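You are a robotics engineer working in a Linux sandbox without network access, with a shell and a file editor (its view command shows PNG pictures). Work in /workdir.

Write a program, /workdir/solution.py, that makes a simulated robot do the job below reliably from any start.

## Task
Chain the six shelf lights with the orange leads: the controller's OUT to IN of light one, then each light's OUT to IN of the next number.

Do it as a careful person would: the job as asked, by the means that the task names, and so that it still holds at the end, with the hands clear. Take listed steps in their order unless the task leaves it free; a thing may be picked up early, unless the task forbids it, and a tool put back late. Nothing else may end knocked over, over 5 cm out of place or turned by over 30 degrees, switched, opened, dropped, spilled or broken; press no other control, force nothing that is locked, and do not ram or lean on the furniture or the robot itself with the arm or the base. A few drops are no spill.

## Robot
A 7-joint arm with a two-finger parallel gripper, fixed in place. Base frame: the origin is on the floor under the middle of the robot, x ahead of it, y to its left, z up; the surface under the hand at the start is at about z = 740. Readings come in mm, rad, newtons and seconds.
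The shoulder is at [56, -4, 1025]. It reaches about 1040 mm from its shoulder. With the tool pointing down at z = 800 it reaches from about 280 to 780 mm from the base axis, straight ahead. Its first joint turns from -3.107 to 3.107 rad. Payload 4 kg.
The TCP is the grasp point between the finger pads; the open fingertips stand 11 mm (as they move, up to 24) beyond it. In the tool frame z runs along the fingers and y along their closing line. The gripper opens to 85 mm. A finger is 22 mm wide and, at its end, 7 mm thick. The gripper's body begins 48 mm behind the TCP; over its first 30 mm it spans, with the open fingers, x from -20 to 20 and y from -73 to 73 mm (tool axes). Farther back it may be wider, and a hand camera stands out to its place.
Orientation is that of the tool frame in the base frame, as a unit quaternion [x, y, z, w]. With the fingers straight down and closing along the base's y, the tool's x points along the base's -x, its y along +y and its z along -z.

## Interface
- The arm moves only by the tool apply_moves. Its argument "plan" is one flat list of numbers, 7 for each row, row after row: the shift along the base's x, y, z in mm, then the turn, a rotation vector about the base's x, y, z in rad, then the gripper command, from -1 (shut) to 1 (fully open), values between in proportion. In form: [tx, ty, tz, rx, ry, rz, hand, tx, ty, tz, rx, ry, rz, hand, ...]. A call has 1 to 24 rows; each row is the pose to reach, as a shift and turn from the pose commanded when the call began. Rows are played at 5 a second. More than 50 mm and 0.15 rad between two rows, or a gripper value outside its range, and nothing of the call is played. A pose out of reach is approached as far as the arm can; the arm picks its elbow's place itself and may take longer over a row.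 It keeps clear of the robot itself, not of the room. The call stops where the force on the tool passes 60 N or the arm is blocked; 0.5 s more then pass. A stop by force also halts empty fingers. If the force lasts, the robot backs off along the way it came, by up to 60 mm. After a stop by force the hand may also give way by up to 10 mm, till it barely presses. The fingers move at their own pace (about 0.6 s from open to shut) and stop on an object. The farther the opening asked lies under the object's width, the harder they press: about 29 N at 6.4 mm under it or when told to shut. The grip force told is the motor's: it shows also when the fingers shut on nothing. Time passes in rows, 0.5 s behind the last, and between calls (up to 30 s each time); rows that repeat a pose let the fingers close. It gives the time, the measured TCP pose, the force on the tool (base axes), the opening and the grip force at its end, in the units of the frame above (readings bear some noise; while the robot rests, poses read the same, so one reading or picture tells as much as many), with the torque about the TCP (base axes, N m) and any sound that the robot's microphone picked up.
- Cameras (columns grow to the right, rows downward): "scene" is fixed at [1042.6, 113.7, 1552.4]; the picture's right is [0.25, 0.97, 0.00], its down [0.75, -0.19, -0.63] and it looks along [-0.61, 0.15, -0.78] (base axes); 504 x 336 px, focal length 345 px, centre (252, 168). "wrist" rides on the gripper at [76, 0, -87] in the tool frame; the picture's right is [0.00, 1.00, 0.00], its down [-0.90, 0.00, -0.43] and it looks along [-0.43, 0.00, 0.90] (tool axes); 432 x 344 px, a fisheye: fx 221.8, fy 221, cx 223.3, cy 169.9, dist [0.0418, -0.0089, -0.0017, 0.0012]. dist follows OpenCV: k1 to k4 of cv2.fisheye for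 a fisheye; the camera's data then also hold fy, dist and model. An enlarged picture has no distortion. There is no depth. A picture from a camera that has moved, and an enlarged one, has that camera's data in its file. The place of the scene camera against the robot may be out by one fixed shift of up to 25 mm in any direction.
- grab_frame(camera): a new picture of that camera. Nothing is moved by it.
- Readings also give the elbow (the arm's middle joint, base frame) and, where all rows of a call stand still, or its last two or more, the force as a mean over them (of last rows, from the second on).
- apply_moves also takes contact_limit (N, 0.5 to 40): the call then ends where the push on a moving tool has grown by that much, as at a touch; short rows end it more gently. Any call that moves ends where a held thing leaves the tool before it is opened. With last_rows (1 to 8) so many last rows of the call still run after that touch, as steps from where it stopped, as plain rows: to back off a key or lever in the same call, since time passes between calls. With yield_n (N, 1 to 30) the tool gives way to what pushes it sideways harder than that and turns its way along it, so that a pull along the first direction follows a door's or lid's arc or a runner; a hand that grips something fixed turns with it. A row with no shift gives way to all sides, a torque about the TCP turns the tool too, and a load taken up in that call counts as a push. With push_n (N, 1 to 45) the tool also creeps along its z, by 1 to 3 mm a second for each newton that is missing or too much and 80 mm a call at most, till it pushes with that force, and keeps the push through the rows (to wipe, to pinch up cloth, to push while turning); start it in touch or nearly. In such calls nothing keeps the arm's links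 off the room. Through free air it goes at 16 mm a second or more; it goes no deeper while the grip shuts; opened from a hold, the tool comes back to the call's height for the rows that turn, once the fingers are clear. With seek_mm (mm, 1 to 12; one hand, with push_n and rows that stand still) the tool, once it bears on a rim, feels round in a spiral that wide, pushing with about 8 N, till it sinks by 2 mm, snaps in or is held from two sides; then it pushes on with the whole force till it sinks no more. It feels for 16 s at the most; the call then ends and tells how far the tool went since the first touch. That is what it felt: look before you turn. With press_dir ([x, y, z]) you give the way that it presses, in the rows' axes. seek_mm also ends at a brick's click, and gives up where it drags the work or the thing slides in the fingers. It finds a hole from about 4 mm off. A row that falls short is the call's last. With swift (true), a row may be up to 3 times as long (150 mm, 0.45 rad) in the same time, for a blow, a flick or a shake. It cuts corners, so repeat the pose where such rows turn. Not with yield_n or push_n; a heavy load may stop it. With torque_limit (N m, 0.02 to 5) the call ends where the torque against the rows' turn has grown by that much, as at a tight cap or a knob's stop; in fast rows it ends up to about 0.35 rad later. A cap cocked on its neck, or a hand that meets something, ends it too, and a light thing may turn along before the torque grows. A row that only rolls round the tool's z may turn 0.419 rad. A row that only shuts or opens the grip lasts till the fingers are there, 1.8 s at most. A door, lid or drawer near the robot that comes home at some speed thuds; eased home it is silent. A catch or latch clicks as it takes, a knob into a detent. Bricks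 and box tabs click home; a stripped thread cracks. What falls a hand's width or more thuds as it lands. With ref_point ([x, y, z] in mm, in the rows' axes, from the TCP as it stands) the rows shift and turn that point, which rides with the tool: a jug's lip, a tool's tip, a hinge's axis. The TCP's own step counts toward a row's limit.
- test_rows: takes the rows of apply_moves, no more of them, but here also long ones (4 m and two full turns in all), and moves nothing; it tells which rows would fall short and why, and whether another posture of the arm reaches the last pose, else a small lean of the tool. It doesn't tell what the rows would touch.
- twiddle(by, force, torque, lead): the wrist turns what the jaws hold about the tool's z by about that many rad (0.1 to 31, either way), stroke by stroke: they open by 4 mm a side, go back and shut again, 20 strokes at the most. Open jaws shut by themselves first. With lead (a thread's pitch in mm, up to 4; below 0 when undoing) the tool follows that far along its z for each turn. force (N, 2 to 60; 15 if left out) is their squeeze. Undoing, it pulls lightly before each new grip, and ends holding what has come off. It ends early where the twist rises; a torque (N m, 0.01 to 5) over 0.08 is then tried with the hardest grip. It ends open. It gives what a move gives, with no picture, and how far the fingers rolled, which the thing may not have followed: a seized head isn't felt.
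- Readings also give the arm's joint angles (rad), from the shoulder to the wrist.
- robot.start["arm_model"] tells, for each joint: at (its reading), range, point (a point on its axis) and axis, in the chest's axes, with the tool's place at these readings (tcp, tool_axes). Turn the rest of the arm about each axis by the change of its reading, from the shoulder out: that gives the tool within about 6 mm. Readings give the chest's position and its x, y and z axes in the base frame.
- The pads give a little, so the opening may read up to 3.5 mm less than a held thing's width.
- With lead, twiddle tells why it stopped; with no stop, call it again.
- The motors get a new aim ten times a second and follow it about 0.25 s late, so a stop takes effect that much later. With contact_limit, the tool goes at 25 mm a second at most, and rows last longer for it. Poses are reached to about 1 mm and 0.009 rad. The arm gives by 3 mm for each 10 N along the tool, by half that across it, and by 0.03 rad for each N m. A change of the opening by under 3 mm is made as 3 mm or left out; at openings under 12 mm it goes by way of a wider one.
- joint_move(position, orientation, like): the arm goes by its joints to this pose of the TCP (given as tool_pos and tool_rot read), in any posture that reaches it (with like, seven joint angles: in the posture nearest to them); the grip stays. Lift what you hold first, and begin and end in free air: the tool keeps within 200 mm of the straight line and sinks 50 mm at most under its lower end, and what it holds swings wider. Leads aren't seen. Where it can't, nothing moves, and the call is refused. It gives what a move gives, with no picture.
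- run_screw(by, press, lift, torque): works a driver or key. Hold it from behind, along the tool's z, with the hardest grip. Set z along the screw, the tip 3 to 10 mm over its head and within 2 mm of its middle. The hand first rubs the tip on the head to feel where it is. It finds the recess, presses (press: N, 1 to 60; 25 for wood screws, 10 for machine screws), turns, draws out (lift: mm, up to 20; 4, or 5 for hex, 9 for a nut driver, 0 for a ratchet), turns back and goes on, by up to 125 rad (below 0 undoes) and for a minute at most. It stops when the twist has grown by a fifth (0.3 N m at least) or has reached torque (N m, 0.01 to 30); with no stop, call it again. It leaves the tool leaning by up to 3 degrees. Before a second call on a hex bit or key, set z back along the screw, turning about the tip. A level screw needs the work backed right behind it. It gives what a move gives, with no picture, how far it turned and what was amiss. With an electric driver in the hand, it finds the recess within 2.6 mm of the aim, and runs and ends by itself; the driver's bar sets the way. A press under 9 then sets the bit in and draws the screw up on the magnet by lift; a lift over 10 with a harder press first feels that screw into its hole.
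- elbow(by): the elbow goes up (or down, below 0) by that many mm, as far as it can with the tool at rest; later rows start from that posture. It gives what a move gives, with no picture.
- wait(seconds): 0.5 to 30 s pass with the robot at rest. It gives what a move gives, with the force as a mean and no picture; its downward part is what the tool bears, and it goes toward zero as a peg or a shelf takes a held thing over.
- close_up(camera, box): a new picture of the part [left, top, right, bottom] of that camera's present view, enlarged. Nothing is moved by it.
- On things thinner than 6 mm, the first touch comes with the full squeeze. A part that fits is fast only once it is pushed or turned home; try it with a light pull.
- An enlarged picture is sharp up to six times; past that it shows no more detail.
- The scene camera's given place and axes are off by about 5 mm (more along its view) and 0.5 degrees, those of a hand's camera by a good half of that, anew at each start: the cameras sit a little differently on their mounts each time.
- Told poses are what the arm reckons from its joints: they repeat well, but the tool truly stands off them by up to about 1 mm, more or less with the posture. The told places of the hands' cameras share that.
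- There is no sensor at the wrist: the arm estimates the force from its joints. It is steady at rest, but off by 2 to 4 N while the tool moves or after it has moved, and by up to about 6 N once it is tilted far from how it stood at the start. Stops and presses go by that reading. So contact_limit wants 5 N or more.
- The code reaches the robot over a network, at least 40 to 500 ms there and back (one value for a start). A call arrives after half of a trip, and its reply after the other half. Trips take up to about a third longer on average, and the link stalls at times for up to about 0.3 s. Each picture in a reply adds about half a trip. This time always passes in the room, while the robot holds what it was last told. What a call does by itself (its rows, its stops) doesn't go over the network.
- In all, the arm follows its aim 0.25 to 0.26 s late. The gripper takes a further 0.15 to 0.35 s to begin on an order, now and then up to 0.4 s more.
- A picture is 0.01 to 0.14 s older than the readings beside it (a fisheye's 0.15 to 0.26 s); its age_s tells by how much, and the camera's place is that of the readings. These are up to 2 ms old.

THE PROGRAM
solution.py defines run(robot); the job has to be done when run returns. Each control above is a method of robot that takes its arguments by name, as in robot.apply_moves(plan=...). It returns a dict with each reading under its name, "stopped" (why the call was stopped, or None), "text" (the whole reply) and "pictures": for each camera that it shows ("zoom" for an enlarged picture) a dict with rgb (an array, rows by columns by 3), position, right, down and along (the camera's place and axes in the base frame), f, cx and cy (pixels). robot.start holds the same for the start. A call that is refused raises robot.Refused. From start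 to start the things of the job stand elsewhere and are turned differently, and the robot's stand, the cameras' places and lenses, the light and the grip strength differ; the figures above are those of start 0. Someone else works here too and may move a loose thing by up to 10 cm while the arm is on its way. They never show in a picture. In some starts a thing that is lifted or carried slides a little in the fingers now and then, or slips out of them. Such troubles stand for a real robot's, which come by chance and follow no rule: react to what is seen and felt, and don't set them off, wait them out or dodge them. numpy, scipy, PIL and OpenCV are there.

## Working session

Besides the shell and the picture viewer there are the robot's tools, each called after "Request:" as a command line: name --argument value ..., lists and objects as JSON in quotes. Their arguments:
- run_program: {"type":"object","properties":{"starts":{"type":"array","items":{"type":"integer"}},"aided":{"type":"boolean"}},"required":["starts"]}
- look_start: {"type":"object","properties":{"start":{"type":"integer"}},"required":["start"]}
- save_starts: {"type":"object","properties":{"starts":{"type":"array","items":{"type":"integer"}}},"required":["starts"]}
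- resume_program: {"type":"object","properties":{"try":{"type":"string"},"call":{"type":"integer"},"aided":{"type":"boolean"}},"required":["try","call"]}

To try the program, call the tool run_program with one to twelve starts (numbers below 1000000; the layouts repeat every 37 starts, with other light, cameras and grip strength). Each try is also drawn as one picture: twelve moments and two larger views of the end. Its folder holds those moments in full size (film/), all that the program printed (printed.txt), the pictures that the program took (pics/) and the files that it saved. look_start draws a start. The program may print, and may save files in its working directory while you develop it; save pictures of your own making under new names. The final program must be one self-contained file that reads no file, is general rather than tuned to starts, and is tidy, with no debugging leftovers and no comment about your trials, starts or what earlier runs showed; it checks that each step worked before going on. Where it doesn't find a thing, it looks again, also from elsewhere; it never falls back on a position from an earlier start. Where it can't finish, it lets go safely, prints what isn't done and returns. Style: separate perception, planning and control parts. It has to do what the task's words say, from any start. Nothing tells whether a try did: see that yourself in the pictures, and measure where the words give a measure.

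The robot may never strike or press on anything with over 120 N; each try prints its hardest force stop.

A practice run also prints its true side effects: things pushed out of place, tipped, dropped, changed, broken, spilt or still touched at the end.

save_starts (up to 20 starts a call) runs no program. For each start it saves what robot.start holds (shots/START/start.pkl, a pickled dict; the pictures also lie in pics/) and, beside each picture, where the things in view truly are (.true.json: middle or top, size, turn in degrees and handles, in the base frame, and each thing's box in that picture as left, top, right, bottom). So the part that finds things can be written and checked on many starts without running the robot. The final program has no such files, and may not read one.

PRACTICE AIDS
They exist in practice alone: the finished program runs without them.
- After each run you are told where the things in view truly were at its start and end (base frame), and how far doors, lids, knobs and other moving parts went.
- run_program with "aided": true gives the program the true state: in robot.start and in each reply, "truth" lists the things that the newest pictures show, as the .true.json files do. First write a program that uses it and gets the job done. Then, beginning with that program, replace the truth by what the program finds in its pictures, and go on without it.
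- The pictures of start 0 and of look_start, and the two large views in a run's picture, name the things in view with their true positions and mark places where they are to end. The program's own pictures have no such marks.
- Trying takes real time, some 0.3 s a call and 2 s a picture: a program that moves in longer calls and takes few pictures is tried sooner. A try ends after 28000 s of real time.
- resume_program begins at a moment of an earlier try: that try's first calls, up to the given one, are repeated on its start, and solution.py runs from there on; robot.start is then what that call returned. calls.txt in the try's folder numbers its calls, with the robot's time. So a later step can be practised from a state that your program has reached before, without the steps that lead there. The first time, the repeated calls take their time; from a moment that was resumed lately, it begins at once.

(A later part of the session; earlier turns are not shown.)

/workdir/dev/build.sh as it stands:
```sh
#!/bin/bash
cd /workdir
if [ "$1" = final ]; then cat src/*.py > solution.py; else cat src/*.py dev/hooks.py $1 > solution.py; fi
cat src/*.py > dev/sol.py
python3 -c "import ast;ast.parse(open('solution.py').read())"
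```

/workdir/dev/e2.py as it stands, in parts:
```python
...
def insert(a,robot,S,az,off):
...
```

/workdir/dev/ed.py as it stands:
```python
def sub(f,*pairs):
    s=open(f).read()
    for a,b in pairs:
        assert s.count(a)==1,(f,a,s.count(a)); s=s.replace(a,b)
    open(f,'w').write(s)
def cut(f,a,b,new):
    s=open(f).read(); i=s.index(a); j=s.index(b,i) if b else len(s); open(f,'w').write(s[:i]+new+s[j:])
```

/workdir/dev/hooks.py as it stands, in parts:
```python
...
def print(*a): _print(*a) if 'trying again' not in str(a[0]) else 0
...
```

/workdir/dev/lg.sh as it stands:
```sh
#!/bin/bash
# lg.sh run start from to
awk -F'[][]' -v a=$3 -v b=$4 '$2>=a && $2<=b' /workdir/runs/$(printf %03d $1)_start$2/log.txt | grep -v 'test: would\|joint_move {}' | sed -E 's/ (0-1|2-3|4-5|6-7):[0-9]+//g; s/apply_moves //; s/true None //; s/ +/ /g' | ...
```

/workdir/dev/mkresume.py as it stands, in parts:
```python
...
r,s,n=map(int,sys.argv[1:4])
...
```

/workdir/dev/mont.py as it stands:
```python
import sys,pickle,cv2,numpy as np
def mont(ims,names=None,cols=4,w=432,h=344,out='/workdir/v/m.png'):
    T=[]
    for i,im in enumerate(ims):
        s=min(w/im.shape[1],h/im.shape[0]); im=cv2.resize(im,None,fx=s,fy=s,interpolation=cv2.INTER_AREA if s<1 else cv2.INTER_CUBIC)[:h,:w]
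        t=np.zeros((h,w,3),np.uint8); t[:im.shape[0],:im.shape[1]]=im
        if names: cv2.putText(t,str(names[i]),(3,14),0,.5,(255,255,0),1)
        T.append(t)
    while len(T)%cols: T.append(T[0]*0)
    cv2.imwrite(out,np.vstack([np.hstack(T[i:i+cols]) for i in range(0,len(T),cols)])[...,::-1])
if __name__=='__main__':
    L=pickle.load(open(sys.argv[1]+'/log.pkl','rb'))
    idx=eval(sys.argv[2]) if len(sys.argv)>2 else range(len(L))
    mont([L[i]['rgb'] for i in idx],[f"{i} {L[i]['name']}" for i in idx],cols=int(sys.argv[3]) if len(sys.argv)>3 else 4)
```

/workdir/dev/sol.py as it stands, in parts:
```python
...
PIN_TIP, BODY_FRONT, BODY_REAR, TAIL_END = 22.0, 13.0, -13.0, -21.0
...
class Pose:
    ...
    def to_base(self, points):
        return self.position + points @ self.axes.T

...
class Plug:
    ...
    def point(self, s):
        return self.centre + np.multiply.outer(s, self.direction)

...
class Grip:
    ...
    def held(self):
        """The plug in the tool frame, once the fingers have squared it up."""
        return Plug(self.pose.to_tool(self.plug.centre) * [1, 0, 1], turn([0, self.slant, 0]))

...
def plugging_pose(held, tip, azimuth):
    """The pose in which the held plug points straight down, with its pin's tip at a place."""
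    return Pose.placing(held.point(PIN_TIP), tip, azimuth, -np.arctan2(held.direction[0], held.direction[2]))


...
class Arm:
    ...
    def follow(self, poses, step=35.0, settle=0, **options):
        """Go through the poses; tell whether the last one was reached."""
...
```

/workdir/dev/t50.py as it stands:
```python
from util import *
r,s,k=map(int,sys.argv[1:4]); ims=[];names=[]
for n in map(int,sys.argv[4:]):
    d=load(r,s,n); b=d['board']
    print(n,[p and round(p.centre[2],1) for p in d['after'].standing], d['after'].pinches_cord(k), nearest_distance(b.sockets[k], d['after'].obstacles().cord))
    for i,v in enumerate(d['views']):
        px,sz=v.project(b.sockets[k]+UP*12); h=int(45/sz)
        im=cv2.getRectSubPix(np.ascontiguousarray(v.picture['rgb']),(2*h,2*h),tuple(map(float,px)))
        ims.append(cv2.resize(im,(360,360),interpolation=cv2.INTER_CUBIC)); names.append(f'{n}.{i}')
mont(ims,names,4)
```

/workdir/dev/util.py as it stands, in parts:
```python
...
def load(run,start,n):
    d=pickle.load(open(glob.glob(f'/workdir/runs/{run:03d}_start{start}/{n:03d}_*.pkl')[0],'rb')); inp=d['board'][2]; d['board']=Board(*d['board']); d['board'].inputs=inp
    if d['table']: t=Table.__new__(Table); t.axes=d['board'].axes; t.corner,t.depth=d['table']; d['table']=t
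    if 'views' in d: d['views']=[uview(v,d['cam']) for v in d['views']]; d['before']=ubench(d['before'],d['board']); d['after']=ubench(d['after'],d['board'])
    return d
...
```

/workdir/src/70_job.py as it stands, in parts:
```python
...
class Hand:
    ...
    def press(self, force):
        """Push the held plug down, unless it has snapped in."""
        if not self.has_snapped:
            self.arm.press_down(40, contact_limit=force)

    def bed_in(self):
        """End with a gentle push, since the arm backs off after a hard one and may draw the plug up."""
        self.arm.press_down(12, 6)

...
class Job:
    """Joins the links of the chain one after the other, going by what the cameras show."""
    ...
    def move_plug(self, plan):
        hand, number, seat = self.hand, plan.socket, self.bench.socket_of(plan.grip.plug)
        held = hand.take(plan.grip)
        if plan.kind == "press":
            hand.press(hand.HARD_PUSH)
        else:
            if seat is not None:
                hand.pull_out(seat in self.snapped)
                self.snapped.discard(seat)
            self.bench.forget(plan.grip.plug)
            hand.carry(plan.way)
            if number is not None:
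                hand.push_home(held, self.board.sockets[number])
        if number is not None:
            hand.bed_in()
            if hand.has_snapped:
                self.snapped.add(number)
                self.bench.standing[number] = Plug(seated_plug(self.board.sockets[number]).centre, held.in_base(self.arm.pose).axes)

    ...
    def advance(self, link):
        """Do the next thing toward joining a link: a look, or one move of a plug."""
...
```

Request:
run_program --starts '[22200,22201,22202,22203,22204,22206,22207,22208,22209,22210,22211,22218]'

```text
start 22200: the program ran to its end; ended at 1161 s after 593 calls; force stops 1, the hardest at 60 N; side effects: none; picture: runs/033_start22200/film.png
truly, at the start (base frame, mm): orange lead middle [291.0, 507.0, 744.0]; orange plug middle [199.0, 395.0, 746.0], turned -39.0 degrees; orange plug middle [384.0, 618.0, 746.0], turned -39.0 degrees; orange lead middle [331.0, 235.0, 744.0]; orange plug middle [424.0, 124.0, 746.0], turned 40.0 degrees; orange plug middle [238.0, 346.0, 746.0], turned 40.0 degrees; orange lead middle [367.0, 261.0, 744.0]; orange plug middle [467.0, 156.0, 746.0], turned 44.0 degrees; orange plug middle [267.0, 366.0, 746.0], turned 44.0 degrees; orange lead middle [397.0, 282.0, 744.0]; orange plug middle [496.0, 176.0, 746.0], turned 43.0 degrees; orange plug middle [299.0, 388.0, 746.0], turned 43.0 degrees; orange lead middle [658.0, 202.0, 744.0]; orange plug middle [553.0, 103.0, 746.0], turned -47.0 degrees; orange plug middle [763.0, 301.0, 746.0], turned -47.0 degrees; orange lead middle [780.0, 233.0, 744.0]
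truly, at the end (base frame, mm): orange lead middle [454.0, 548.0, 848.0]; orange plug middle [396.0, 527.0, 788.0], turned 57.0 degrees; orange plug middle [454.0, 582.0, 788.0], turned -25.0 degrees; orange lead middle [433.0, 423.0, 832.0]; orange plug middle [494.0, 442.0, 789.0], turned 63.0 degrees; orange plug middle [435.0, 374.0, 788.0], turned -94.0 degrees; orange lead middle [387.0, 503.0, 837.0]; orange plug middle [336.0, 458.0, 789.0], turned -75.0 degrees; orange plug middle [450.0, 480.0, 788.0], turned -127.0 degrees; orange lead middle [477.0, 412.0, 813.0]; orange plug middle [391.0, 412.0, 788.0], turned -143.0 degrees; orange plug middle [549.0, 395.0, 788.0], turned -145.0 degrees; orange lead middle [558.0, 292.0, 853.0]; orange plug middle [589.0, 242.0, 788.0], turned 42.0 degrees; orange plug middle [490.0, 327.0, 788.0], turned 68.0 degrees; orange lead middle [578.0, 316.0, 853.0]
real 1411 sim 1155.0 [] ococococococp {'snap': 12} []

start 22201: the program ran to its end; ended at 1523 s after 629 calls; force stops 0; side effects: none; picture: runs/033_start22201/film.png
truly, at the start (base frame, mm): orange lead middle [327.0, 523.0, 744.0]; orange plug middle [219.0, 427.0, 746.0], turned -48.0 degrees; orange plug middle [434.0, 620.0, 746.0], turned -48.0 degrees; orange lead middle [410.0, 227.0, 744.0]; orange plug middle [514.0, 127.0, 746.0], turned 46.0 degrees; orange plug middle [307.0, 328.0, 746.0], turned 46.0 degrees; orange lead middle [441.0, 255.0, 744.0]; orange plug middle [549.0, 159.0, 746.0], turned 48.0 degrees; orange plug middle [333.0, 351.0, 746.0], turned 48.0 degrees; orange lead middle [462.0, 297.0, 744.0]; orange plug middle [565.0, 195.0, 746.0], turned 45.0 degrees; orange plug middle [360.0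, 399.0, 746.0], turned 45.0 degrees; orange lead middle [765.0, 251.0, 744.0]; orange plug middle [658.0, 153.0, 746.0], turned -47.0 degrees; orange plug middle [872.0, 349.0, 746.0], turned -47.0 degrees; orange lead middle [725.0, 185.0, 744.0]
truly, at the end (base frame, mm): orange lead middle [523.0, 548.0, 846.0]; orange plug middle [462.0, 527.0, 788.0], turned 41.0 degrees; orange plug middle [525.0, 579.0, 788.0], turned -20.0 degrees; orange lead middle [530.0, 429.0, 823.0]; orange plug middle [605.0, 385.0, 788.0], turned 19.0 degrees; orange plug middle [450.0, 413.0, 788.0], turned -107.0 degrees; orange lead middle [455.0, 495.0, 847.0]; orange plug middle [398.0, 464.0, 788.0], turned -157.0 degrees; orange plug middle [514.0, 477.0, 788.0], turned -140.0 degrees; orange lead middle [636.0, 296.0, 855.0]; orange plug middle [583.0, 281.0, 789.0], turned 52.0 degrees; orange plug middle [646.0, 344.0, 788.0], turned 36.0 degrees; orange lead middle [616.0, 282.0, 841.0]; orange plug middle [542.0, 321.0, 788.0], turned -104.0 degrees; orange plug middle [633.0, 229.0, 788.0], turned 77.0 degrees; orange lead middle [539.0, 434.0, 825.0]
real 1683 sim 1514.4 [] ocococfococfoc {'snap': 12} []

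start 22202: the program ran to its end; ended at 1151 s after 612 calls; force stops 0; side effects: none; picture: runs/033_start22202/film.png
truly, at the start (base frame, mm): orange lead middle [308.0, 550.0, 744.0]; orange plug middle [203.0, 450.0, 746.0], turned -47.0 degrees; orange plug middle [414.0, 648.0, 746.0], turned -47.0 degrees; orange lead middle [427.0, 231.0, 744.0]; orange plug middle [521.0, 121.0, 746.0], turned 41.0 degrees; orange plug middle [333.0, 341.0, 746.0], turned 41.0 degrees; orange lead middle [361.0, 329.0, 744.0]; orange plug middle [457.0, 221.0, 746.0], turned 42.0 degrees; orange plug middle [265.0, 437.0, 746.0], turned 42.0 degrees; orange lead middle [406.0, 336.0, 744.0]; orange plug middle [503.0, 229.0, 746.0], turned 42.0 degrees; orange plug middle [309.0, 444.0, 746.0], turned 42.0 degrees; orange lead middle [679.0, 231.0, 744.0]; orange plug middle [575.0, 130.0, 746.0], turned -46.0 degrees; orange plug middle [782.0, 332.0, 746.0], turned -46.0 degrees; orange lead middle [784.0, 232.0, 744.0]
truly, at the end (base frame, mm): orange lead middle [492.0, 585.0, 827.0]; orange plug middle [427.0, 563.0, 788.0], turned 45.0 degrees; orange plug middle [489.0, 614.0, 788.0], turned -5.0 degrees; orange lead middle [469.0, 472.0, 838.0]; orange plug middle [455.0, 407.0, 789.0], turned -18.0 degrees; orange plug middle [519.0, 471.0, 788.0], turned -129.0 degrees; orange lead middle [497.0, 466.0, 820.0]; orange plug middle [570.0, 420.0, 788.0], turned 23.0 degrees; orange plug middle [415.0, 448.0, 788.0], turned -113.0 degrees; orange lead middle [419.0, 542.0, 830.0]; orange plug middle [363.0, 499.0, 788.0], turned -75.0 degrees; orange plug middle [478.0, 512.0, 788.0], turned -139.0 degrees; orange lead middle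 [576.0, 327.0, 840.0]; orange plug middle [598.0, 265.0, 789.0], turned 42.0 degrees; orange plug middle [506.0, 357.0, 788.0], turned 58.0 degrees; orange lead middle [596.0, 314.0, 813.0]
real 1441 sim 1145.5 [] ococococococp {'snap': 12} []

start 22203: the program ran to its end; ended at 1137 s after 572 calls; force stops 0; side effects: none; picture: runs/033_start22203/film.png
truly, at the start (base frame, mm): orange lead middle [343.0, 497.0, 744.0]; orange plug middle [238.0, 397.0, 746.0], turned -47.0 degrees; orange plug middle [449.0, 596.0, 746.0], turned -47.0 degrees; orange lead middle [497.0, 154.0, 744.0]; orange plug middle [585.0, 39.0, 746.0], turned 39.0 degrees; orange plug middle [428.0, 280.0, 746.0], turned 22.0 degrees; orange lead middle [441.0, 221.0, 744.0]; orange plug middle [547.0, 122.0, 746.0], turned 45.0 degrees; orange plug middle [340.0, 324.0, 746.0], turned 39.0 degrees; orange lead middle [519.0, 225.0, 744.0]; orange plug middle [623.0, 125.0, 746.0], turned 46.0 degrees; orange plug middle [414.0, 325.0, 746.0], turned 46.0 degrees; orange lead middle [851.0, 202.0, 744.0]; orange plug middle [725.0, 130.0, 746.0], turned -60.0 degrees; orange plug middle [975.0, 277.0, 746.0], turned -58.0 degrees; orange lead middle [772.0, 81.0, 744.0]
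truly, at the end (base frame, mm): orange lead middle [527.0, 549.0, 830.0]; orange plug middle [497.0, 489.0, 789.0], turned -151.0 degrees; orange plug middle [558.0, 542.0, 788.0], turned -154.0 degrees; orange lead middle [586.0, 350.0, 852.0]; orange plug middle [530.0, 335.0, 788.0], turned -32.0 degrees; orange plug middle [592.0, 401.0, 788.0], turned 54.0 degrees; orange lead middle [555.0, 356.0, 830.0]; orange plug middle [644.0, 351.0, 788.0], turned 17.0 degrees; orange plug middle [488.0, 374.0, 788.0], turned -106.0 degrees; orange lead middle [479.0, 464.0, 836.0]; orange plug middle [549.0, 440.0, 788.0], turned 38.0 degrees; orange plug middle [436.0, 424.0, 788.0], turned -107.0 degrees; orange lead middle [651.0, 259.0, 831.0]; orange plug middle [582.0, 286.0, 788.0], turned -85.0 degrees; orange plug middle [677.0, 196.0, 788.0], turned 144.0 degrees; orange lead middle [658.0, 308.0, 841.0]
real 1424 sim 1130.6 [] ococococococ {'snap': 12} []

start 22204: the program ran to its end; ended at 1241 s after 581 calls; force stops 0; side effects: none; picture: runs/033_start22204/film.png
truly, at the start (base frame, mm): orange lead middle [318.0, 492.0, 744.0]; orange plug middle [219.0, 387.0, 746.0], turned -43.0 degrees; orange plug middle [418.0, 597.0, 746.0], turned -43.0 degrees; orange lead middle [365.0, 201.0, 744.0]; orange plug middle [463.0, 94.0, 746.0], turned 42.0 degrees; orange plug middle [268.0, 308.0, 746.0], turned 42.0 degrees; orange lead middle [374.0, 259.0, 744.0]; orange plug middle [475.0, 156.0, 746.0], turned 45.0 degrees; orange plug middle [272.0, 362.0, 746.0], turned 45.0 degrees; orange lead middle [427.0, 249.0, 744.0]; orange plug middle [530.0, 147.0, 746.0], turned 45.0 degrees; orange plug middle [325.0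, 351.0, 746.0], turned 45.0 degrees; orange lead middle [659.0, 134.0, 744.0]; orange plug middle [557.0, 31.0, 746.0], turned -45.0 degrees; orange plug middle [761.0, 236.0, 746.0], turned -45.0 degrees; orange lead middle [757.0, 163.0, 744.0]
truly, at the end (base frame, mm): orange lead middle [484.0, 514.0, 854.0]; orange plug middle [427.0, 492.0, 788.0], turned 53.0 degrees; orange plug middle [490.0, 544.0, 789.0], turned -20.0 degrees; orange lead middle [497.0, 395.0, 829.0]; orange plug middle [570.0, 350.0, 788.0], turned 18.0 degrees; orange plug middle [415.0, 378.0, 788.0], turned -106.0 degrees; orange lead middle [411.0, 466.0, 828.0]; orange plug middle [363.0, 428.0, 788.0], turned -78.0 degrees; orange plug middle [478.0, 441.0, 788.0], turned -119.0 degrees; orange lead middle [456.0, 390.0, 830.0]; orange plug middle [519.0, 400.0, 788.0], turned 48.0 degrees; orange plug middle [455.0, 337.0, 788.0], turned -99.0 degrees; orange lead middle [570.0, 244.0, 854.0]; orange plug middle [598.0, 194.0, 788.0], turned 37.0 degrees; orange plug middle [506.0, 286.0, 788.0], turned 63.0 degrees; orange lead middle [591.0, 266.0, 855.0]
real 1419 sim 1233.3 [] ococococococ {'snap': 12} []

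start 22206: the program ran to its end; ended at 1197 s after 631 calls; force stops 0; side effects: none; picture: runs/033_start22206/film.png
truly, at the start (base frame, mm): orange lead middle [327.0, 523.0, 744.0]; orange plug middle [214.0, 432.0, 746.0], turned -51.0 degrees; orange plug middle [439.0, 614.0, 746.0], turned -51.0 degrees; orange lead middle [354.0, 302.0, 744.0]; orange plug middle [463.0, 207.0, 746.0], turned 50.0 degrees; orange plug middle [246.0, 399.0, 746.0], turned 48.0 degrees; orange lead middle [425.0, 219.0, 744.0]; orange plug middle [540.0, 131.0, 746.0], turned 55.0 degrees; orange plug middle [315.0, 313.0, 746.0], turned 50.0 degrees; orange lead middle [445.0, 303.0, 744.0]; orange plug middle [546.0, 199.0, 746.0], turned 44.0 degrees; orange plug middle [345.0, 407.0, 746.0], turned 44.0 degrees; orange lead middle [773.0, 290.0, 744.0]; orange plug middle [706.0, 162.0, 746.0], turned -28.0 degrees; orange plug middle [840.0, 418.0, 746.0], turned -28.0 degrees; orange lead middle [728.0, 161.0, 744.0]
truly, at the end (base frame, mm): orange lead middle [511.0, 557.0, 849.0]; orange plug middle [452.0, 532.0, 788.0], turned 41.0 degrees; orange plug middle [513.0, 586.0, 788.0], turned -20.0 degrees; orange lead middle [445.0, 509.0, 840.0]; orange plug middle [390.0, 467.0, 788.0], turned -78.0 degrees; orange plug middle [505.0, 483.0, 788.0], turned -142.0 degrees; orange lead middle [506.0, 403.0, 816.0]; orange plug middle [599.0, 394.0, 788.0], turned 33.0 degrees; orange plug middle [443.0, 418.0, 788.0], turned -101.0 degrees; orange lead middle [541.0, 388.0, 843.0]; orange plug middle [485.0, 378.0, 788.0], turned -121.0 degrees; orange plug middle [547.0, 444.0, 788.0], turned 60.0 degrees; orange lead middle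 [605.0, 349.0, 851.0]; orange plug middle [579.0, 289.0, 789.0], turned -72.0 degrees; orange plug middle [642.0, 355.0, 788.0], turned -77.0 degrees; orange lead middle [614.0, 295.0, 838.0]
real 1496 sim 1190.6 [] ocococococfocp {'snap': 12} []

start 22207: the program ran to its end; ended at 1819 s after 865 calls; force stops 0; side effects: none; picture: runs/033_start22207/film.png
truly, at the start (base frame, mm): orange lead middle [282.0, 573.0, 744.0]; orange plug middle [195.0, 458.0, 746.0], turned -37.0 degrees; orange plug middle [370.0, 688.0, 746.0], turned -37.0 degrees; orange lead middle [350.0, 287.0, 744.0]; orange plug middle [444.0, 177.0, 746.0], turned 40.0 degrees; orange plug middle [257.0, 398.0, 746.0], turned 40.0 degrees; orange lead middle [363.0, 335.0, 744.0]; orange plug middle [466.0, 233.0, 746.0], turned 45.0 degrees; orange plug middle [261.0, 438.0, 746.0], turned 45.0 degrees; orange lead middle [392.0, 366.0, 744.0]; orange plug middle [501.0, 271.0, 746.0], turned 49.0 degrees; orange plug middle [284.0, 462.0, 746.0], turned 49.0 degrees; orange lead middle [629.0, 281.0, 745.0]; orange plug middle [515.0, 191.0, 746.0], turned -50.0 degrees; orange plug middle [746.0, 365.0, 748.0], turned -55.0 degrees; orange lead middle [728.0, 358.0, 744.0]
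truly, at the end (base frame, mm): orange lead middle [444.0, 665.0, 808.0]; orange plug middle [409.0, 612.0, 788.0], turned 36.0 degrees; orange plug middle [471.0, 664.0, 788.0], turned -80.0 degrees; orange lead middle [443.0, 515.0, 822.0]; orange plug middle [503.0, 521.0, 788.0], turned 32.0 degrees; orange plug middle [440.0, 456.0, 788.0], turned -124.0 degrees; orange lead middle [466.0, 474.0, 821.0]; orange plug middle [555.0, 471.0, 788.0], turned 28.0 degrees; orange plug middle [399.0, 497.0, 788.0], turned -104.0 degrees; orange lead middle [397.0, 577.0, 852.0]; orange plug middle [346.0, 547.0, 788.0], turned -86.0 degrees; orange plug middle [461.0, 561.0, 788.0], turned -134.0 degrees; orange lead middle [530.0, 372.0, 854.0]; orange plug middle [586.0, 316.0, 788.0], turned 38.0 degrees; orange plug middle [492.0, 407.0, 789.0], turned -65.0 degrees; orange lead middle [587.0, 378.0, 852.0]
real 2178 sim 1811.8 [] focppprccpocococococp {'snap': 12} ['662:fingers did not clos', '758:plug has given way i']

start 22208: the program ran to its end; ended at 1400 s after 685 calls; force stops 0; side effects: none; picture: runs/033_start22208/film.png
truly, at the start (base frame, mm): orange lead middle [362.0, 486.0, 744.0]; orange plug middle [264.0, 379.0, 746.0], turned -43.0 degrees; orange plug middle [460.0, 592.0, 746.0], turned -43.0 degrees; orange lead middle [492.0, 166.0, 744.0]; orange plug middle [586.0, 56.0, 746.0], turned 40.0 degrees; orange plug middle [399.0, 276.0, 746.0], turned 40.0 degrees; orange lead middle [442.0, 228.0, 744.0]; orange plug middle [548.0, 130.0, 746.0], turned 47.0 degrees; orange plug middle [337.0, 327.0, 746.0], turned 46.0 degrees; orange lead middle [518.0, 214.0, 744.0]; orange plug middle [619.0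, 111.0, 746.0], turned 45.0 degrees; orange plug middle [416.0, 317.0, 746.0], turned 45.0 degrees; orange lead middle [779.0, 220.0, 744.0]; orange plug middle [678.0, 117.0, 746.0], turned -44.0 degrees; orange plug middle [880.0, 324.0, 746.0], turned -44.0 degrees; orange lead middle [870.0, 167.0, 744.0]
truly, at the end (base frame, mm): orange lead middle [523.0, 566.0, 816.0]; orange plug middle [495.0, 503.0, 788.0], turned -152.0 degrees; orange plug middle [555.0, 558.0, 788.0], turned -164.0 degrees; orange lead middle [592.0, 360.0, 828.0]; orange plug middle [532.0, 350.0, 789.0], turned -19.0 degrees; orange plug middle [592.0, 417.0, 789.0], turned 44.0 degrees; orange lead middle [557.0, 372.0, 830.0]; orange plug middle [646.0, 369.0, 788.0], turned 19.0 degrees; orange plug middle [489.0, 389.0, 788.0], turned -105.0 degrees; orange lead middle [488.0, 480.0, 841.0]; orange plug middle [435.0, 437.0, 790.0], turned -150.0 degrees; orange plug middle [549.0, 456.0, 788.0], turned -142.0 degrees; orange lead middle [632.0, 243.0, 831.0]; orange plug middle [585.0, 302.0, 788.0], turned 127.0 degrees; orange plug middle [682.0, 215.0, 788.0], turned 74.0 degrees; orange lead middle [689.0, 277.0, 840.0]
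real 1695 sim 1392.8 [] orcococfococforc {'snap': 12} []

start 22209: the program ran to its end; ended at 1279 s after 677 calls; force stops 1, the hardest at 68 N; side effects: none; picture: runs/033_start22209/film.png
truly, at the start (base frame, mm): orange lead middle [350.0, 493.0, 744.0]; orange plug middle [243.0, 395.0, 746.0], turned -48.0 degrees; orange plug middle [457.0, 590.0, 746.0], turned -48.0 degrees; orange lead middle [484.0, 143.0, 744.0]; orange plug middle [592.0, 47.0, 746.0], turned 48.0 degrees; orange plug middle [376.0, 239.0, 746.0], turned 48.0 degrees; orange lead middle [474.0, 213.0, 744.0]; orange plug middle [578.0, 112.0, 746.0], turned 46.0 degrees; orange plug middle [371.0, 314.0, 746.0], turned 46.0 degrees; orange lead middle [495.0, 254.0, 744.0]; orange plug middle [597.0, 152.0, 746.0], turned 45.0 degrees; orange plug middle [393.0, 357.0, 746.0], turned 45.0 degrees; orange lead middle [811.0, 190.0, 744.0]; orange plug middle [692.0, 108.0, 746.0], turned -55.0 degrees; orange plug middle [930.0, 273.0, 746.0], turned -53.0 degrees; orange lead middle [778.0, 130.0, 744.0]
truly, at the end (base frame, mm): orange lead middle [572.0, 512.0, 835.0]; orange plug middle [508.0, 497.0, 788.0], turned 36.0 degrees; orange plug middle [572.0, 545.0, 788.0], turned -13.0 degrees; orange lead middle [586.0, 344.0, 845.0]; orange plug middle [529.0, 340.0, 788.0], turned -44.0 degrees; orange plug middle [595.0, 401.0, 788.0], turned 31.0 degrees; orange lead middle [560.0, 362.0, 828.0]; orange plug middle [643.0, 348.0, 788.0], turned 29.0 degrees; orange plug middle [490.0, 383.0, 788.0], turned -106.0 degrees; orange lead middle [497.0, 463.0, 849.0]; orange plug middle [440.0, 437.0, 788.0], turned -163.0 degrees; orange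 plug middle [556.0, 444.0, 788.0], turned -144.0 degrees; orange lead middle [620.0, 286.0, 834.0]; orange plug middle [682.0, 305.0, 788.0], turned -69.0 degrees; orange plug middle [616.0, 244.0, 788.0], turned -138.0 degrees; orange lead middle [620.0, 249.0, 853.0]
real 1590 sim 1272.8 [] ococococfocforcp {'snap': 12} []

start 22210: the program ran to its end; ended at 1043 s after 579 calls; force stops 0; side effects: none; picture: runs/033_start22210/film.png
truly, at the start (base frame, mm): orange lead middle [283.0, 433.0, 744.0]; orange plug middle [164.0, 352.0, 746.0], turned -56.0 degrees; orange plug middle [403.0, 515.0, 746.0], turned -56.0 degrees; orange lead middle [445.0, 77.0, 744.0]; orange plug middle [538.0, -34.0, 746.0], turned 42.0 degrees; orange plug middle [361.0, 195.0, 746.0], turned 33.0 degrees; orange lead middle [386.0, 156.0, 744.0]; orange plug middle [495.0, 60.0, 746.0], turned 49.0 degrees; orange plug middle [278.0, 252.0, 746.0], turned 49.0 degrees; orange lead middle [405.0, 187.0, 744.0]; orange plug middle [511.0, 88.0, 746.0], turned 47.0 degrees; orange plug middle [299.0, 286.0, 746.0], turned 47.0 degrees; orange lead middle [709.0, 43.0, 744.0]; orange plug middle [630.0, -77.0, 746.0], turned -38.0 degrees; orange plug middle [763.0, 176.0, 746.0], turned -15.0 degrees; orange lead middle [712.0, 110.0, 743.0]
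truly, at the end (base frame, mm): orange lead middle [429.0, 487.0, 829.0]; orange plug middle [487.0, 487.0, 788.0], turned 45.0 degrees; orange plug middle [428.0, 432.0, 788.0], turned -104.0 degrees; orange lead middle [512.0, 314.0, 849.0]; orange plug middle [466.0, 278.0, 788.0], turned -19.0 degrees; orange plug middle [526.0, 346.0, 788.0], turned 7.0 degrees; orange lead middle [501.0, 325.0, 806.0]; orange plug middle [423.0, 317.0, 789.0], turned -156.0 degrees; orange plug middle [580.0, 298.0, 788.0], turned -142.0 degrees; orange lead middle [420.0, 409.0, 834.0]; orange plug middle [368.0, 364.0, 788.0], turned -83.0 degrees; orange plug middle [483.0, 384.0, 788.0], turned -113.0 degrees; orange lead middle [612.0, 202.0, 846.0]; orange plug middle [564.0, 192.0, 788.0], turned -129.0 degrees; orange plug middle [624.0, 260.0, 788.0], turned 18.0 degrees; orange lead middle [579.0, 207.0, 812.0]
real 1351 sim 1037.4 [] ococococococ {'snap': 12} []

start 22211: the program ran to its end; ended at 1343 s after 666 calls; force stops 0; side effects: none; picture: runs/033_start22211/film.png
truly, at the start (base frame, mm): orange lead middle [402.0, 510.0, 744.0]; orange plug middle [317.0, 393.0, 746.0], turned -36.0 degrees; orange plug middle [487.0, 627.0, 746.0], turned -36.0 degrees; orange lead middle [503.0, 211.0, 744.0]; orange plug middle [599.0, 103.0, 746.0], turned 41.0 degrees; orange plug middle [408.0, 320.0, 746.0], turned 41.0 degrees; orange lead middle [505.0, 265.0, 744.0]; orange plug middle [607.0, 162.0, 746.0], turned 45.0 degrees; orange plug middle [402.0, 367.0, 746.0], turned 45.0 degrees; orange lead middle [530.0, 290.0, 744.0]; orange plug middle [633.0, 188.0, 746.0], turned 45.0 degrees; orange plug middle [428.0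, 392.0, 746.0], turned 45.0 degrees; orange lead middle [869.0, 226.0, 743.0]; orange plug middle [741.0, 157.0, 746.0], turned -60.0 degrees; orange plug middle [992.0, 301.0, 746.0], turned -54.0 degrees; orange lead middle [764.0, 158.0, 746.0]
truly, at the end (base frame, mm): orange lead middle [578.0, 562.0, 810.0]; orange plug middle [520.0, 532.0, 788.0], turned 26.0 degrees; orange plug middle [583.0, 583.0, 788.0], turned -12.0 degrees; orange lead middle [589.0, 432.0, 822.0]; orange plug middle [662.0, 388.0, 789.0], turned -5.0 degrees; orange plug middle [507.0, 417.0, 788.0], turned -123.0 degrees; orange lead middle [524.0, 493.0, 850.0]; orange plug middle [571.0, 480.0, 788.0], turned 26.0 degrees; orange plug middle [456.0, 469.0, 788.0], turned 38.0 degrees; orange lead middle [704.0, 297.0, 841.0]; orange plug middle [703.0, 347.0, 788.0], turned -133.0 degrees; orange plug middle [640.0, 284.0, 789.0], turned -156.0 degrees; orange lead middle [675.0, 293.0, 834.0]; orange plug middle [599.0, 325.0, 789.0], turned -83.0 degrees; orange plug middle [689.0, 232.0, 788.0], turned 88.0 degrees; orange lead middle [580.0, 411.0, 864.0]
real 1679 sim 1335.7 [] focococfococfoc {'snap': 12} []

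start 22218: the program ran to its end; ended at 1287 s after 615 calls; force stops 0; side effects: none; picture: runs/033_start22218/film.png
truly, at the start (base frame, mm): orange lead middle [301.0, 598.0, 744.0]; orange plug middle [191.0, 504.0, 746.0], turned -50.0 degrees; orange plug middle [412.0, 692.0, 746.0], turned -50.0 degrees; orange lead middle [361.0, 256.0, 744.0]; orange plug middle [466.0, 156.0, 746.0], turned 46.0 degrees; orange plug middle [257.0, 356.0, 746.0], turned 46.0 degrees; orange lead middle [299.0, 328.0, 744.0]; orange plug middle [379.0, 207.0, 746.0], turned 32.0 degrees; orange plug middle [211.0, 443.0, 746.0], turned 40.0 degrees; orange lead middle [418.0, 345.0, 744.0]; orange plug middle [527.0, 250.0, 746.0], turned 49.0 degrees; orange plug middle [310.0, 441.0, 746.0], turned 49.0 degrees; orange lead middle [633.0, 257.0, 744.0]; orange plug middle [535.0, 150.0, 746.0], turned -43.0 degrees; orange plug middle [731.0, 364.0, 746.0], turned -43.0 degrees; orange lead middle [746.0, 244.0, 744.0]
truly, at the end (base frame, mm): orange lead middle [397.0, 564.0, 845.0]; orange plug middle [349.0, 532.0, 788.0], turned 63.0 degrees; orange plug middle [464.0, 546.0, 788.0], turned -168.0 degrees; orange lead middle [531.0, 329.0, 841.0]; orange plug middle [494.0, 391.0, 788.0], turned -157.0 degrees; orange plug middle [588.0, 300.0, 788.0], turned -144.0 degrees; orange lead middle [448.0, 501.0, 823.0]; orange plug middle [506.0, 506.0, 788.0], turned 19.0 degrees; orange plug middle [443.0, 441.0, 788.0], turned -114.0 degrees; orange lead middle [451.0, 652.0, 844.0]; orange plug middle [474.0, 649.0, 788.0], turned 26.0 degrees; orange plug middle [412.0, 597.0, 788.0], turned 71.0 degrees; orange lead middle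 [564.0, 416.0, 838.0]; orange plug middle [536.0, 351.0, 789.0], turned -65.0 degrees; orange plug middle [599.0, 415.0, 788.0], turned -148.0 degrees; orange lead middle [485.0, 462.0, 815.0]
real 1573 sim 1279.3 [] fococococococ {'snap': 12} []
```

```bash
cd /workdir; W=150 N=75 dev/lg.sh 33 22207 280 800 | grep -v "^\S* {'contact_limit': 6}" | sed 's/\["stopped in row.*//'
```

```text
[301] held 8 [ 0.5 0. 25.7] -52 gap 12.1
[307] down 14 6 True [ 0.1 0. -4.8]
[312] down 10 None False [-0.6 0.4 -6.4]
[316] {'contact_limit': 24.0} [423.0, 596.2, 804.5] F [-2.6, -1.3, 5.4] gap 12.1 ['heard: snap', "stopped in row 16
[316] down 40 24.0 True [ 0.2 -0.3 -6.8]
[320] down 12 None False [-0.2 0.1 0.2]
[339] look 9 4 .x.......... (-118,-57,7)-1:8 (302,-91,6)-(15,-104,6):1 (303,-143,6)-(15,-138,6):1 (327,-199,6)-(40,-169,6):1 (368,-138,6)-(414,147,6):
[339] plan close 9.66 grip [-118 -57 7] pitch 3 c 3.33 slant -68 az 20 roll 0 -> 0 az -48 aside 0 spot None
[349] aim 10 [-0.4 0.4 -0. ] -
[381] held 11 [-2.4 -0. 23.9] -68 gap 12.1
[387] down 14 6 True [-0.4 -0.2 -3.6]
[393] down 10 None False [ 0.8 0.6 -5.6]
[396] {'contact_limit': 24.0} [450.2, 664.6, 806.5] F [-2.8, 0.8, 1.6] gap 12.1 
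[396] down 40 24.0 True [-0.6 0.4 -2.4]
[400] {'contact_limit': 24.0} [450.1, 664.7, 806.0] F [-2.6, 1.0, 1.7] gap 12.1 
[400] down 40 24.0 True [-0.1 0.1 -0.5]
[403] down 12 None False [ 0.3 -0.3 0.2]
[422] look 12 4 xx.......... 1-0:30 (302,-91,6)-(15,-104,6):1 (303,-143,6)-(15,-138,6):1 (327,-199,6)-(40,-169,6):1 (368,-138,6)-(414,147,6):1 (350,26
[422] plan press 0.13 grip [ 9 171 54] pitch 85 c 0.13 slant -42 az -48 roll 1 -> 0 az -48 aside [] spot None
[430] aim 13 [-0. 0.2 -0. ] -
[449] down 40 40.0 False [ 4.3 -1.2 -9.3]
[452] down 12 None False [ 1.5 -1. -0.4]
[471] look 14 4 xx.......... (302,-91,6)-(15,-104,6):1 (303,-143,6)-(15,-138,6):1 (327,-199,6)-(40,-169,6):1 (368,-138,6)-(414,147,6):1 (350,264,6)-(4
[471] plan press 0.1 grip [ 9 171 54] pitch 85 c 0.1 slant 35 az 139 roll -3 -> 0 az 139 aside [] spot None
[482] aim 15 [ 0.3 -0.1 -0. ] -
[496] {'contact_limit': 40.0} [465.3, 661.8, 805.3] F [-2.6, -2.9, 2.9] gap 12.1 
[496] down 40 40.0 True [ 1.1 0.5 -5.6]
[499] down 12 None False [ 0.1 -0.1 0. ]
[523] look 16 4 xx.......... (302,-91,6)-(15,-104,6):1 (303,-143,6)-(15,-138,6):1 (327,-199,6)-(40,-169,6):1 (368,-138,6)-(414,147,6):1 (350,264,6)-(4
[523] plan press 0.49 grip [ 9 171 52] pitch 83 c 0.49 slant 22 az -130 roll -5 -> 0 az -130 aside [] spot None
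[536] aim 17 [-0.3 0.8 -0. ] -
[551] down 40 40.0 False [-0.6 4.5 -5.7]
[554] down 12 None False [ 0. -0.1 0. ]
[577] look 18 4 xx.......... (302,-91,6)-(15,-104,6):1 (303,-143,6)-(15,-138,6):1 (327,-199,6)-(40,-169,6):1 (368,-138,6)-(414,147,6):1 (350,264,6)-(4
[577] plan relay 7.14 grip [ 9 171 54] pitch 85 c 0.09 slant 55 az 132 roll -1 -> None az 55 aside 0 spot ([-137, -3], 88)
[592] aim 19 [-0.1 1.8 -0. ] -
[643] look 20 4 .x.......... (-65,37,8)-1:25 (302,-91,6)-(15,-104,6):1 (303,-143,6)-(15,-138,6):1 (327,-199,6)-(40,-169,6):1 (368,-138,6)-(414,147,6):
[643] plan close 7.71 grip [-65 37 8] pitch 2 c 1.33 slant -60 az 108 roll 0 -> 0 az 72 aside 0 spot None
[654] aim 21 [ 0.5 -0.4 -0. ] -
[662] FAIL the fingers did not close on the plug's body (array([316.6, 623.6, 770.3]), 0.8)
[684] look 22 5 .x.......... (-53,8,14)-1:34 (302,-91,6)-(15,-104,6):1 (303,-143,6)-(15,-138,6):1 (327,-199,6)-(40,-169,6):1 (368,-138,6)-(414,147,6):
[684] plan close 13.59 grip [-53 8 14] pitch -18 c 6.63 slant 50 az -73 roll 14 -> 0 az -108 aside 0 spot None
[697] aim 23 [-0.5 -0.4 -0. ] -
[726] held 24 [-2. 0. 25.3] 50 gap 12.1
[732] down 14 6 True [ 0.4 -0.1 -3.3]
[737] down 10 None False [-0.8 -0.5 -4. ]
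[742] down 10 None False [ 1. 0.5 -3.5]
[748] down 10 None False [ 0.2 -0.5 -5. ]
[753] {'contact_limit': 24.0} [482.5, 643.1, 803.3] F [-5.2, -2.2, 2.6] gap 12.5 
[753] down 40 24.0 True [ -0.2 1.1 -10.5]
[758] {'contact_limit': 40.0} [482.3, 643.7, 799.7] F [-6.0, -3.6, 4.0] gap 12.5 
[758] down 40 40.0 True [-0.2 0.6 -3.6]
[758] FAIL the plug has given way in the fingers (array([482.3, 643.7, 799.7]), 12.5)
[760] {'contact_limit': 8} [481.6, 644.2, 800.2] F [-6.3, -2.1, 1.3] gap 12.1 
[786] look 25 5 xx.......... 1-0:38 (302,-91,6)-(15,-104,6):1 (303,-143,6)-(15,-138,6):1 (327,-199,6)-(40,-169,6):1 (368,-138,6)-(414,147,6):1 (350,26
[786] plan press 0.12 grip [ 8 170 53] pitch 86 c 0.12 slant -42 az -25 roll 0 -> 0 az -25 aside [] spot None
[795] aim 26 [ 0.2 0.9 -0. ] -
```

```bash
cd /workdir; grep -n "plan " runs/033_start22208/log.txt | sed -E 's/ +/ /g' | cut -c1-130 | sed -n 4,6p; cd dev; python3 t51.py 33 | sed -n '1p;17,24p'; python3 - <<'E'
from util import *
for f in sorted(glob.glob('/workdir/runs/033_start22208/*_look.pkl')):
    d=pickle.load(open(f,'rb')); a,b=d['after']['standing'],d['before']['standing']
    if a[3] and (not b[3] or a[3][0][2]!=b[3][0][2]): print(f[-12:-9],[p and float(round(p[0][2],1)) for p in a])
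E
```

```text
31:[305] plan open 4.67 grip [ 67 -102 6] pitch 0 c 0.52 slant -42 az -93 roll 0 -> 2 az 79 aside 0 spot ([-84, -50], 132)
41:[389] plan close 0.86 grip [-83 -43 9] pitch 10 c 0.55 slant -52 az -8 roll 0 -> 3 az -23 aside 0 spot None
53:[458] plan open 6.06 grip [ 1 -147 6] pitch 0 c 0.49 slant 35 az 87 roll 0 -> 4 az -66 aside 0 spot ([-106, -111], 122)
144 sd [0.4 0.7 0.7] med-top [11.9 12.  12.1 12.3 12.4 12.6 12.7]
highest
[[   33.  22200.      0.      5.1    24.      1.7     1.7     2.6     6.     12.7]
 [   33.  22209.      8.     -2.5    24.      1.      1.2     1.3     8.     12.4]
 [   33.  22203.      0.      3.1    24.      0.9     0.9     1.6     6.     11.9]
 [   33.  22210.      0.      6.1    24.      0.9     0.9     1.4     5.     12.3]
 [   33.  22208.      0.      2.9    24.      0.8     0.8     0.8     8.     11.9]
 [   33.  22203.     10.      2.3    24.      0.8     0.8     1.1     3.     11.9]
 [   33.  22207.      0.     36.     40.      0.8     1.4     3.2     6.     12.6]
018 [789.5, 788.4, 788.6, 789.6, None, None, None, None, None, None, None, None]
021 [789.5, 788.4, 788.6, 789.4, 788.4, None, None, None, None, None, None, None]
024 [788.6, 787.1, 788.7, 788.9, 788.4, 788.4, None, None, None, None, None, None]
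029 [788.6, 788.7, 788.0, 789.4, 788.8, 788.2, 788.2, None, None, None, None, None]
032 [788.1, 787.7, 788.6, 788.5, 787.8, 789.0, 788.5, 790.2, None, None, None, None]
038 [788.1, 787.7, 788.8, 789.5, 788.1, 788.6, 788.2, 789.4, 788.7, 789.2, None, None]
049 [789.6, 788.6, 788.9, 790.2, 788.8, 788.3, 788.7, 789.0, 788.3, 789.5, 789.4, 789.8]
050 [789.6, 788.0, 788.1, 789.4, 787.6, 789.2, 788.5, 789.3, 788.9, 788.9, 788.7, 789.0]
```

```bash
cd /workdir/dev; python3 t50.py 33 22207 0 12 18 27 2>&1 | sed 's/np.float64//g' | cut -c1-150; cd ..; W=150 N=8 dev/lg.sh 33 22207 795 860
```

```text
12 [(794.0), (789.2), None, None, None, None, None, None, None, None, None, None] False 19.96597036713528
18 [(794.8), (788.5), None, None, None, None, None, None, None, None, None, None] False 19.96597036713528
27 [(792.3), (788.2), None, None, None, None, None, None, None, None, None, None] False 28.67954937251726
[795] aim 26 [ 0.2 0.9 -0. ] -
[808] {'contact_limit': 40.0} [460.7, 660.1, 800.2] F [-9.5, -14.7, 36.0] gap 12.1 ['heard: snap']
[809] down 40 40.0 False [ 2.6 0.8 -7.5]
[813] down 12 None False [ 0. 0. -0.1]
[831] look 27 4 xx.......... (302,-91,6)-(15,-104,6):1 (303,-143,6)-(15,-138,6):1 (327,-199,6)-(40,-169,6):1 (368,-138,6)-(414,147,6):1 (350,264,6)-(4
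[831] plan open 4.92 grip [ 15 -104 6] pitch 0 c 0.49 slant 35 az 92 roll 0 -> 2 az -87 aside 0 spot ([-79, -56], 134)
[844] aim 28 [-0.6 -0.2 -0. ] -
```

View /workdir/v/m.png

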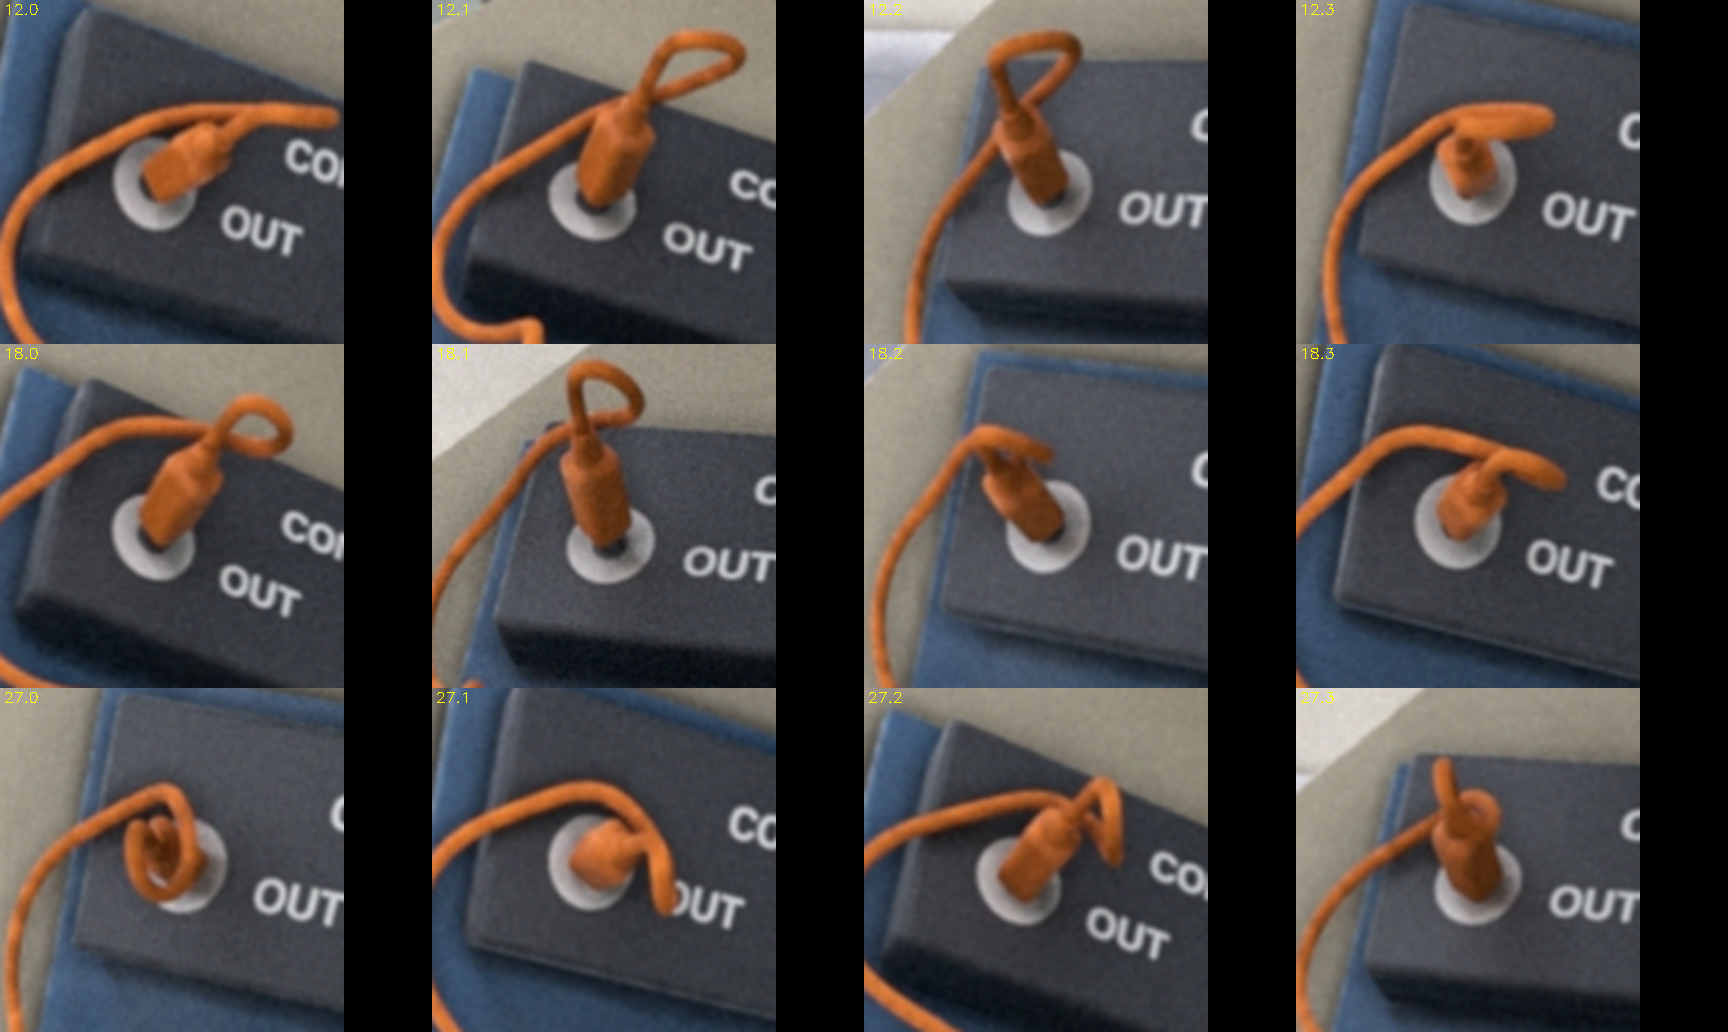

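```bash
cd /workdir && python3 - <<'E'
import sys; sys.path.insert(0,'dev')
from ed import *
sub('src/70_job.py',
('''    def bed_in(self):''','''    def set_upright(self, held):
        """Turn the held plug about the tip of its pin till it points straight down."""
        pose = self.arm.pose
        self.arm.follow([plugging_pose(held, pose.to_base(held.point(PIN_TIP)), pose.azimuth)], step=1, settle=2)

    def bed_in(self):'''),
('''            hand.press(hand.HARD_PUSH)
''','''            hand.set_upright(held)
            hand.press(hand.FIRM_PUSH if number in self.snapped else hand.HARD_PUSH)
'''))
E
awk '$2>418 && $2<425' runs/033_start22207/calls.txt; awk '$2>584 && $2<590' runs/029_start18515/calls.txt
python3 dev/mkresume.py 33 22207 12 && cat >> dev/x_resume.py <<'E'
def _w(s):
    s.snapped.discard(0)
    for i in range(3):
        if 0 not in s.snapped: s.advance(0)
Job.work=_w
E
dev/build.sh dev/x_resume.py
```

```text
186 418.8 s apply_moves
187 419.2 s close_up
188 419.7 s test_rows
189 421.9 s apply_moves
190 422.2 s close_up
191 424.4 s test_rows
290 584.1 s close_up
291 584.4 s close_up
292 584.6 s test_rows
293 587.0 s apply_moves
294 587.1 s close_up
295 587.3 s close_up
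```

Request:
resume_program --try "033_start22207" --call 190

```text
start 22207: the program ran to its end; ended at 480 s after 33 calls; force stops 0; side effects: none; picture: runs/034_start22207/film.png
truly, at the start (base frame, mm): orange lead middle [282.0, 573.0, 744.0]; orange plug middle [195.0, 458.0, 746.0], turned -37.0 degrees; orange plug middle [370.0, 688.0, 746.0], turned -37.0 degrees; orange lead middle [350.0, 287.0, 744.0]; orange plug middle [444.0, 177.0, 746.0], turned 40.0 degrees; orange plug middle [257.0, 398.0, 746.0], turned 40.0 degrees; orange lead middle [363.0, 335.0, 744.0]; orange plug middle [466.0, 233.0, 746.0], turned 45.0 degrees; orange plug middle [261.0, 438.0, 746.0], turned 45.0 degrees; orange lead middle [392.0, 366.0, 744.0]; orange plug middle [501.0, 271.0, 746.0], turned 49.0 degrees; orange plug middle [284.0, 462.0, 746.0], turned 49.0 degrees; orange lead middle [629.0, 281.0, 745.0]; orange plug middle [515.0, 191.0, 746.0], turned -50.0 degrees; orange plug middle [746.0, 365.0, 748.0], turned -55.0 degrees; orange lead middle [728.0, 358.0, 744.0]
truly, at the end (base frame, mm): orange lead middle [445.0, 652.0, 802.0]; orange plug middle [409.0, 611.0, 788.0], turned 42.0 degrees; orange plug middle [470.0, 663.0, 788.0], turned -4.0 degrees; orange lead middle [350.0, 287.0, 744.0]; orange plug middle [444.0, 177.0, 746.0], turned 40.0 degrees; orange plug middle [257.0, 398.0, 746.0], turned 40.0 degrees; orange lead middle [363.0, 335.0, 744.0]; orange plug middle [466.0, 233.0, 746.0], turned 45.0 degrees; orange plug middle [261.0, 438.0, 746.0], turned 45.0 degrees; orange lead middle [392.0, 366.0, 744.0]; orange plug middle [501.0, 271.0, 746.0], turned 49.0 degrees; orange plug middle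 [284.0, 462.0, 746.0], turned 49.0 degrees; orange lead middle [629.0, 281.0, 745.0]; orange plug middle [515.0, 191.0, 746.0], turned -50.0 degrees; orange plug middle [746.0, 365.0, 748.0], turned -55.0 degrees; orange lead middle [728.0, 358.0, 744.0]
Not done: the lead from light 1 to light 2.
Not done: the lead from light 2 to light 3.
Not done: the lead from light 3 to light 4.
Not done: the lead from light 4 to light 5.
Not done: the lead from light 5 to light 6.
real 48 sim 466.5 [1, 2, 3, 4, 5] p {'snap': 1} []
```

```bash
cd /workdir && W=150 dev/lg.sh 34 22207 0 2000
```

```text
[0] plan press 0.13 grip [ 9 171 54] pitch 85 c 0.13 slant -42 az -48 roll 1 -> 0 az -48 aside [] spot None
[430] aim 1 [ 0.1 0.1 -0. ] -
[445] {'contact_limit': 40.0} [458.9, 663.8, 801.5] F [-2.0, -1.4, 1.8] gap 12.1 ['heard: snap', "stopped in row 24
[445] down 40 40.0 True [ 1.1 -0.5 -8.6]
[447] {} [458.7, 665.0, 801.3] F [-0.8, -0.6, -0.3] gap 13.3 ['stopped in row 5: the held thing left the tool']
[447] down 12 None True [-0.2 1.2 -0.2]
[466] look 2 4 xx.......... (302,-91,6)-(15,-104,6):1 (303,-143,6)-(15,-138,6):1 (327,-199,6)-(40,-169,6):1 (368,-138,6)-(414,147,6):1 (350,264,6)-(46
```

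```bash
cd /workdir; python3 dev/mkresume.py 29 18515 20 && cat >> dev/x_resume.py <<'E'
def _w(s):
    s.snapped.discard(4)
    for i in range(3):
        if 4 not in s.snapped: s.advance(2)
Job.work=_w
E
dev/build.sh dev/x_resume.py
```

```text
(no output)
```

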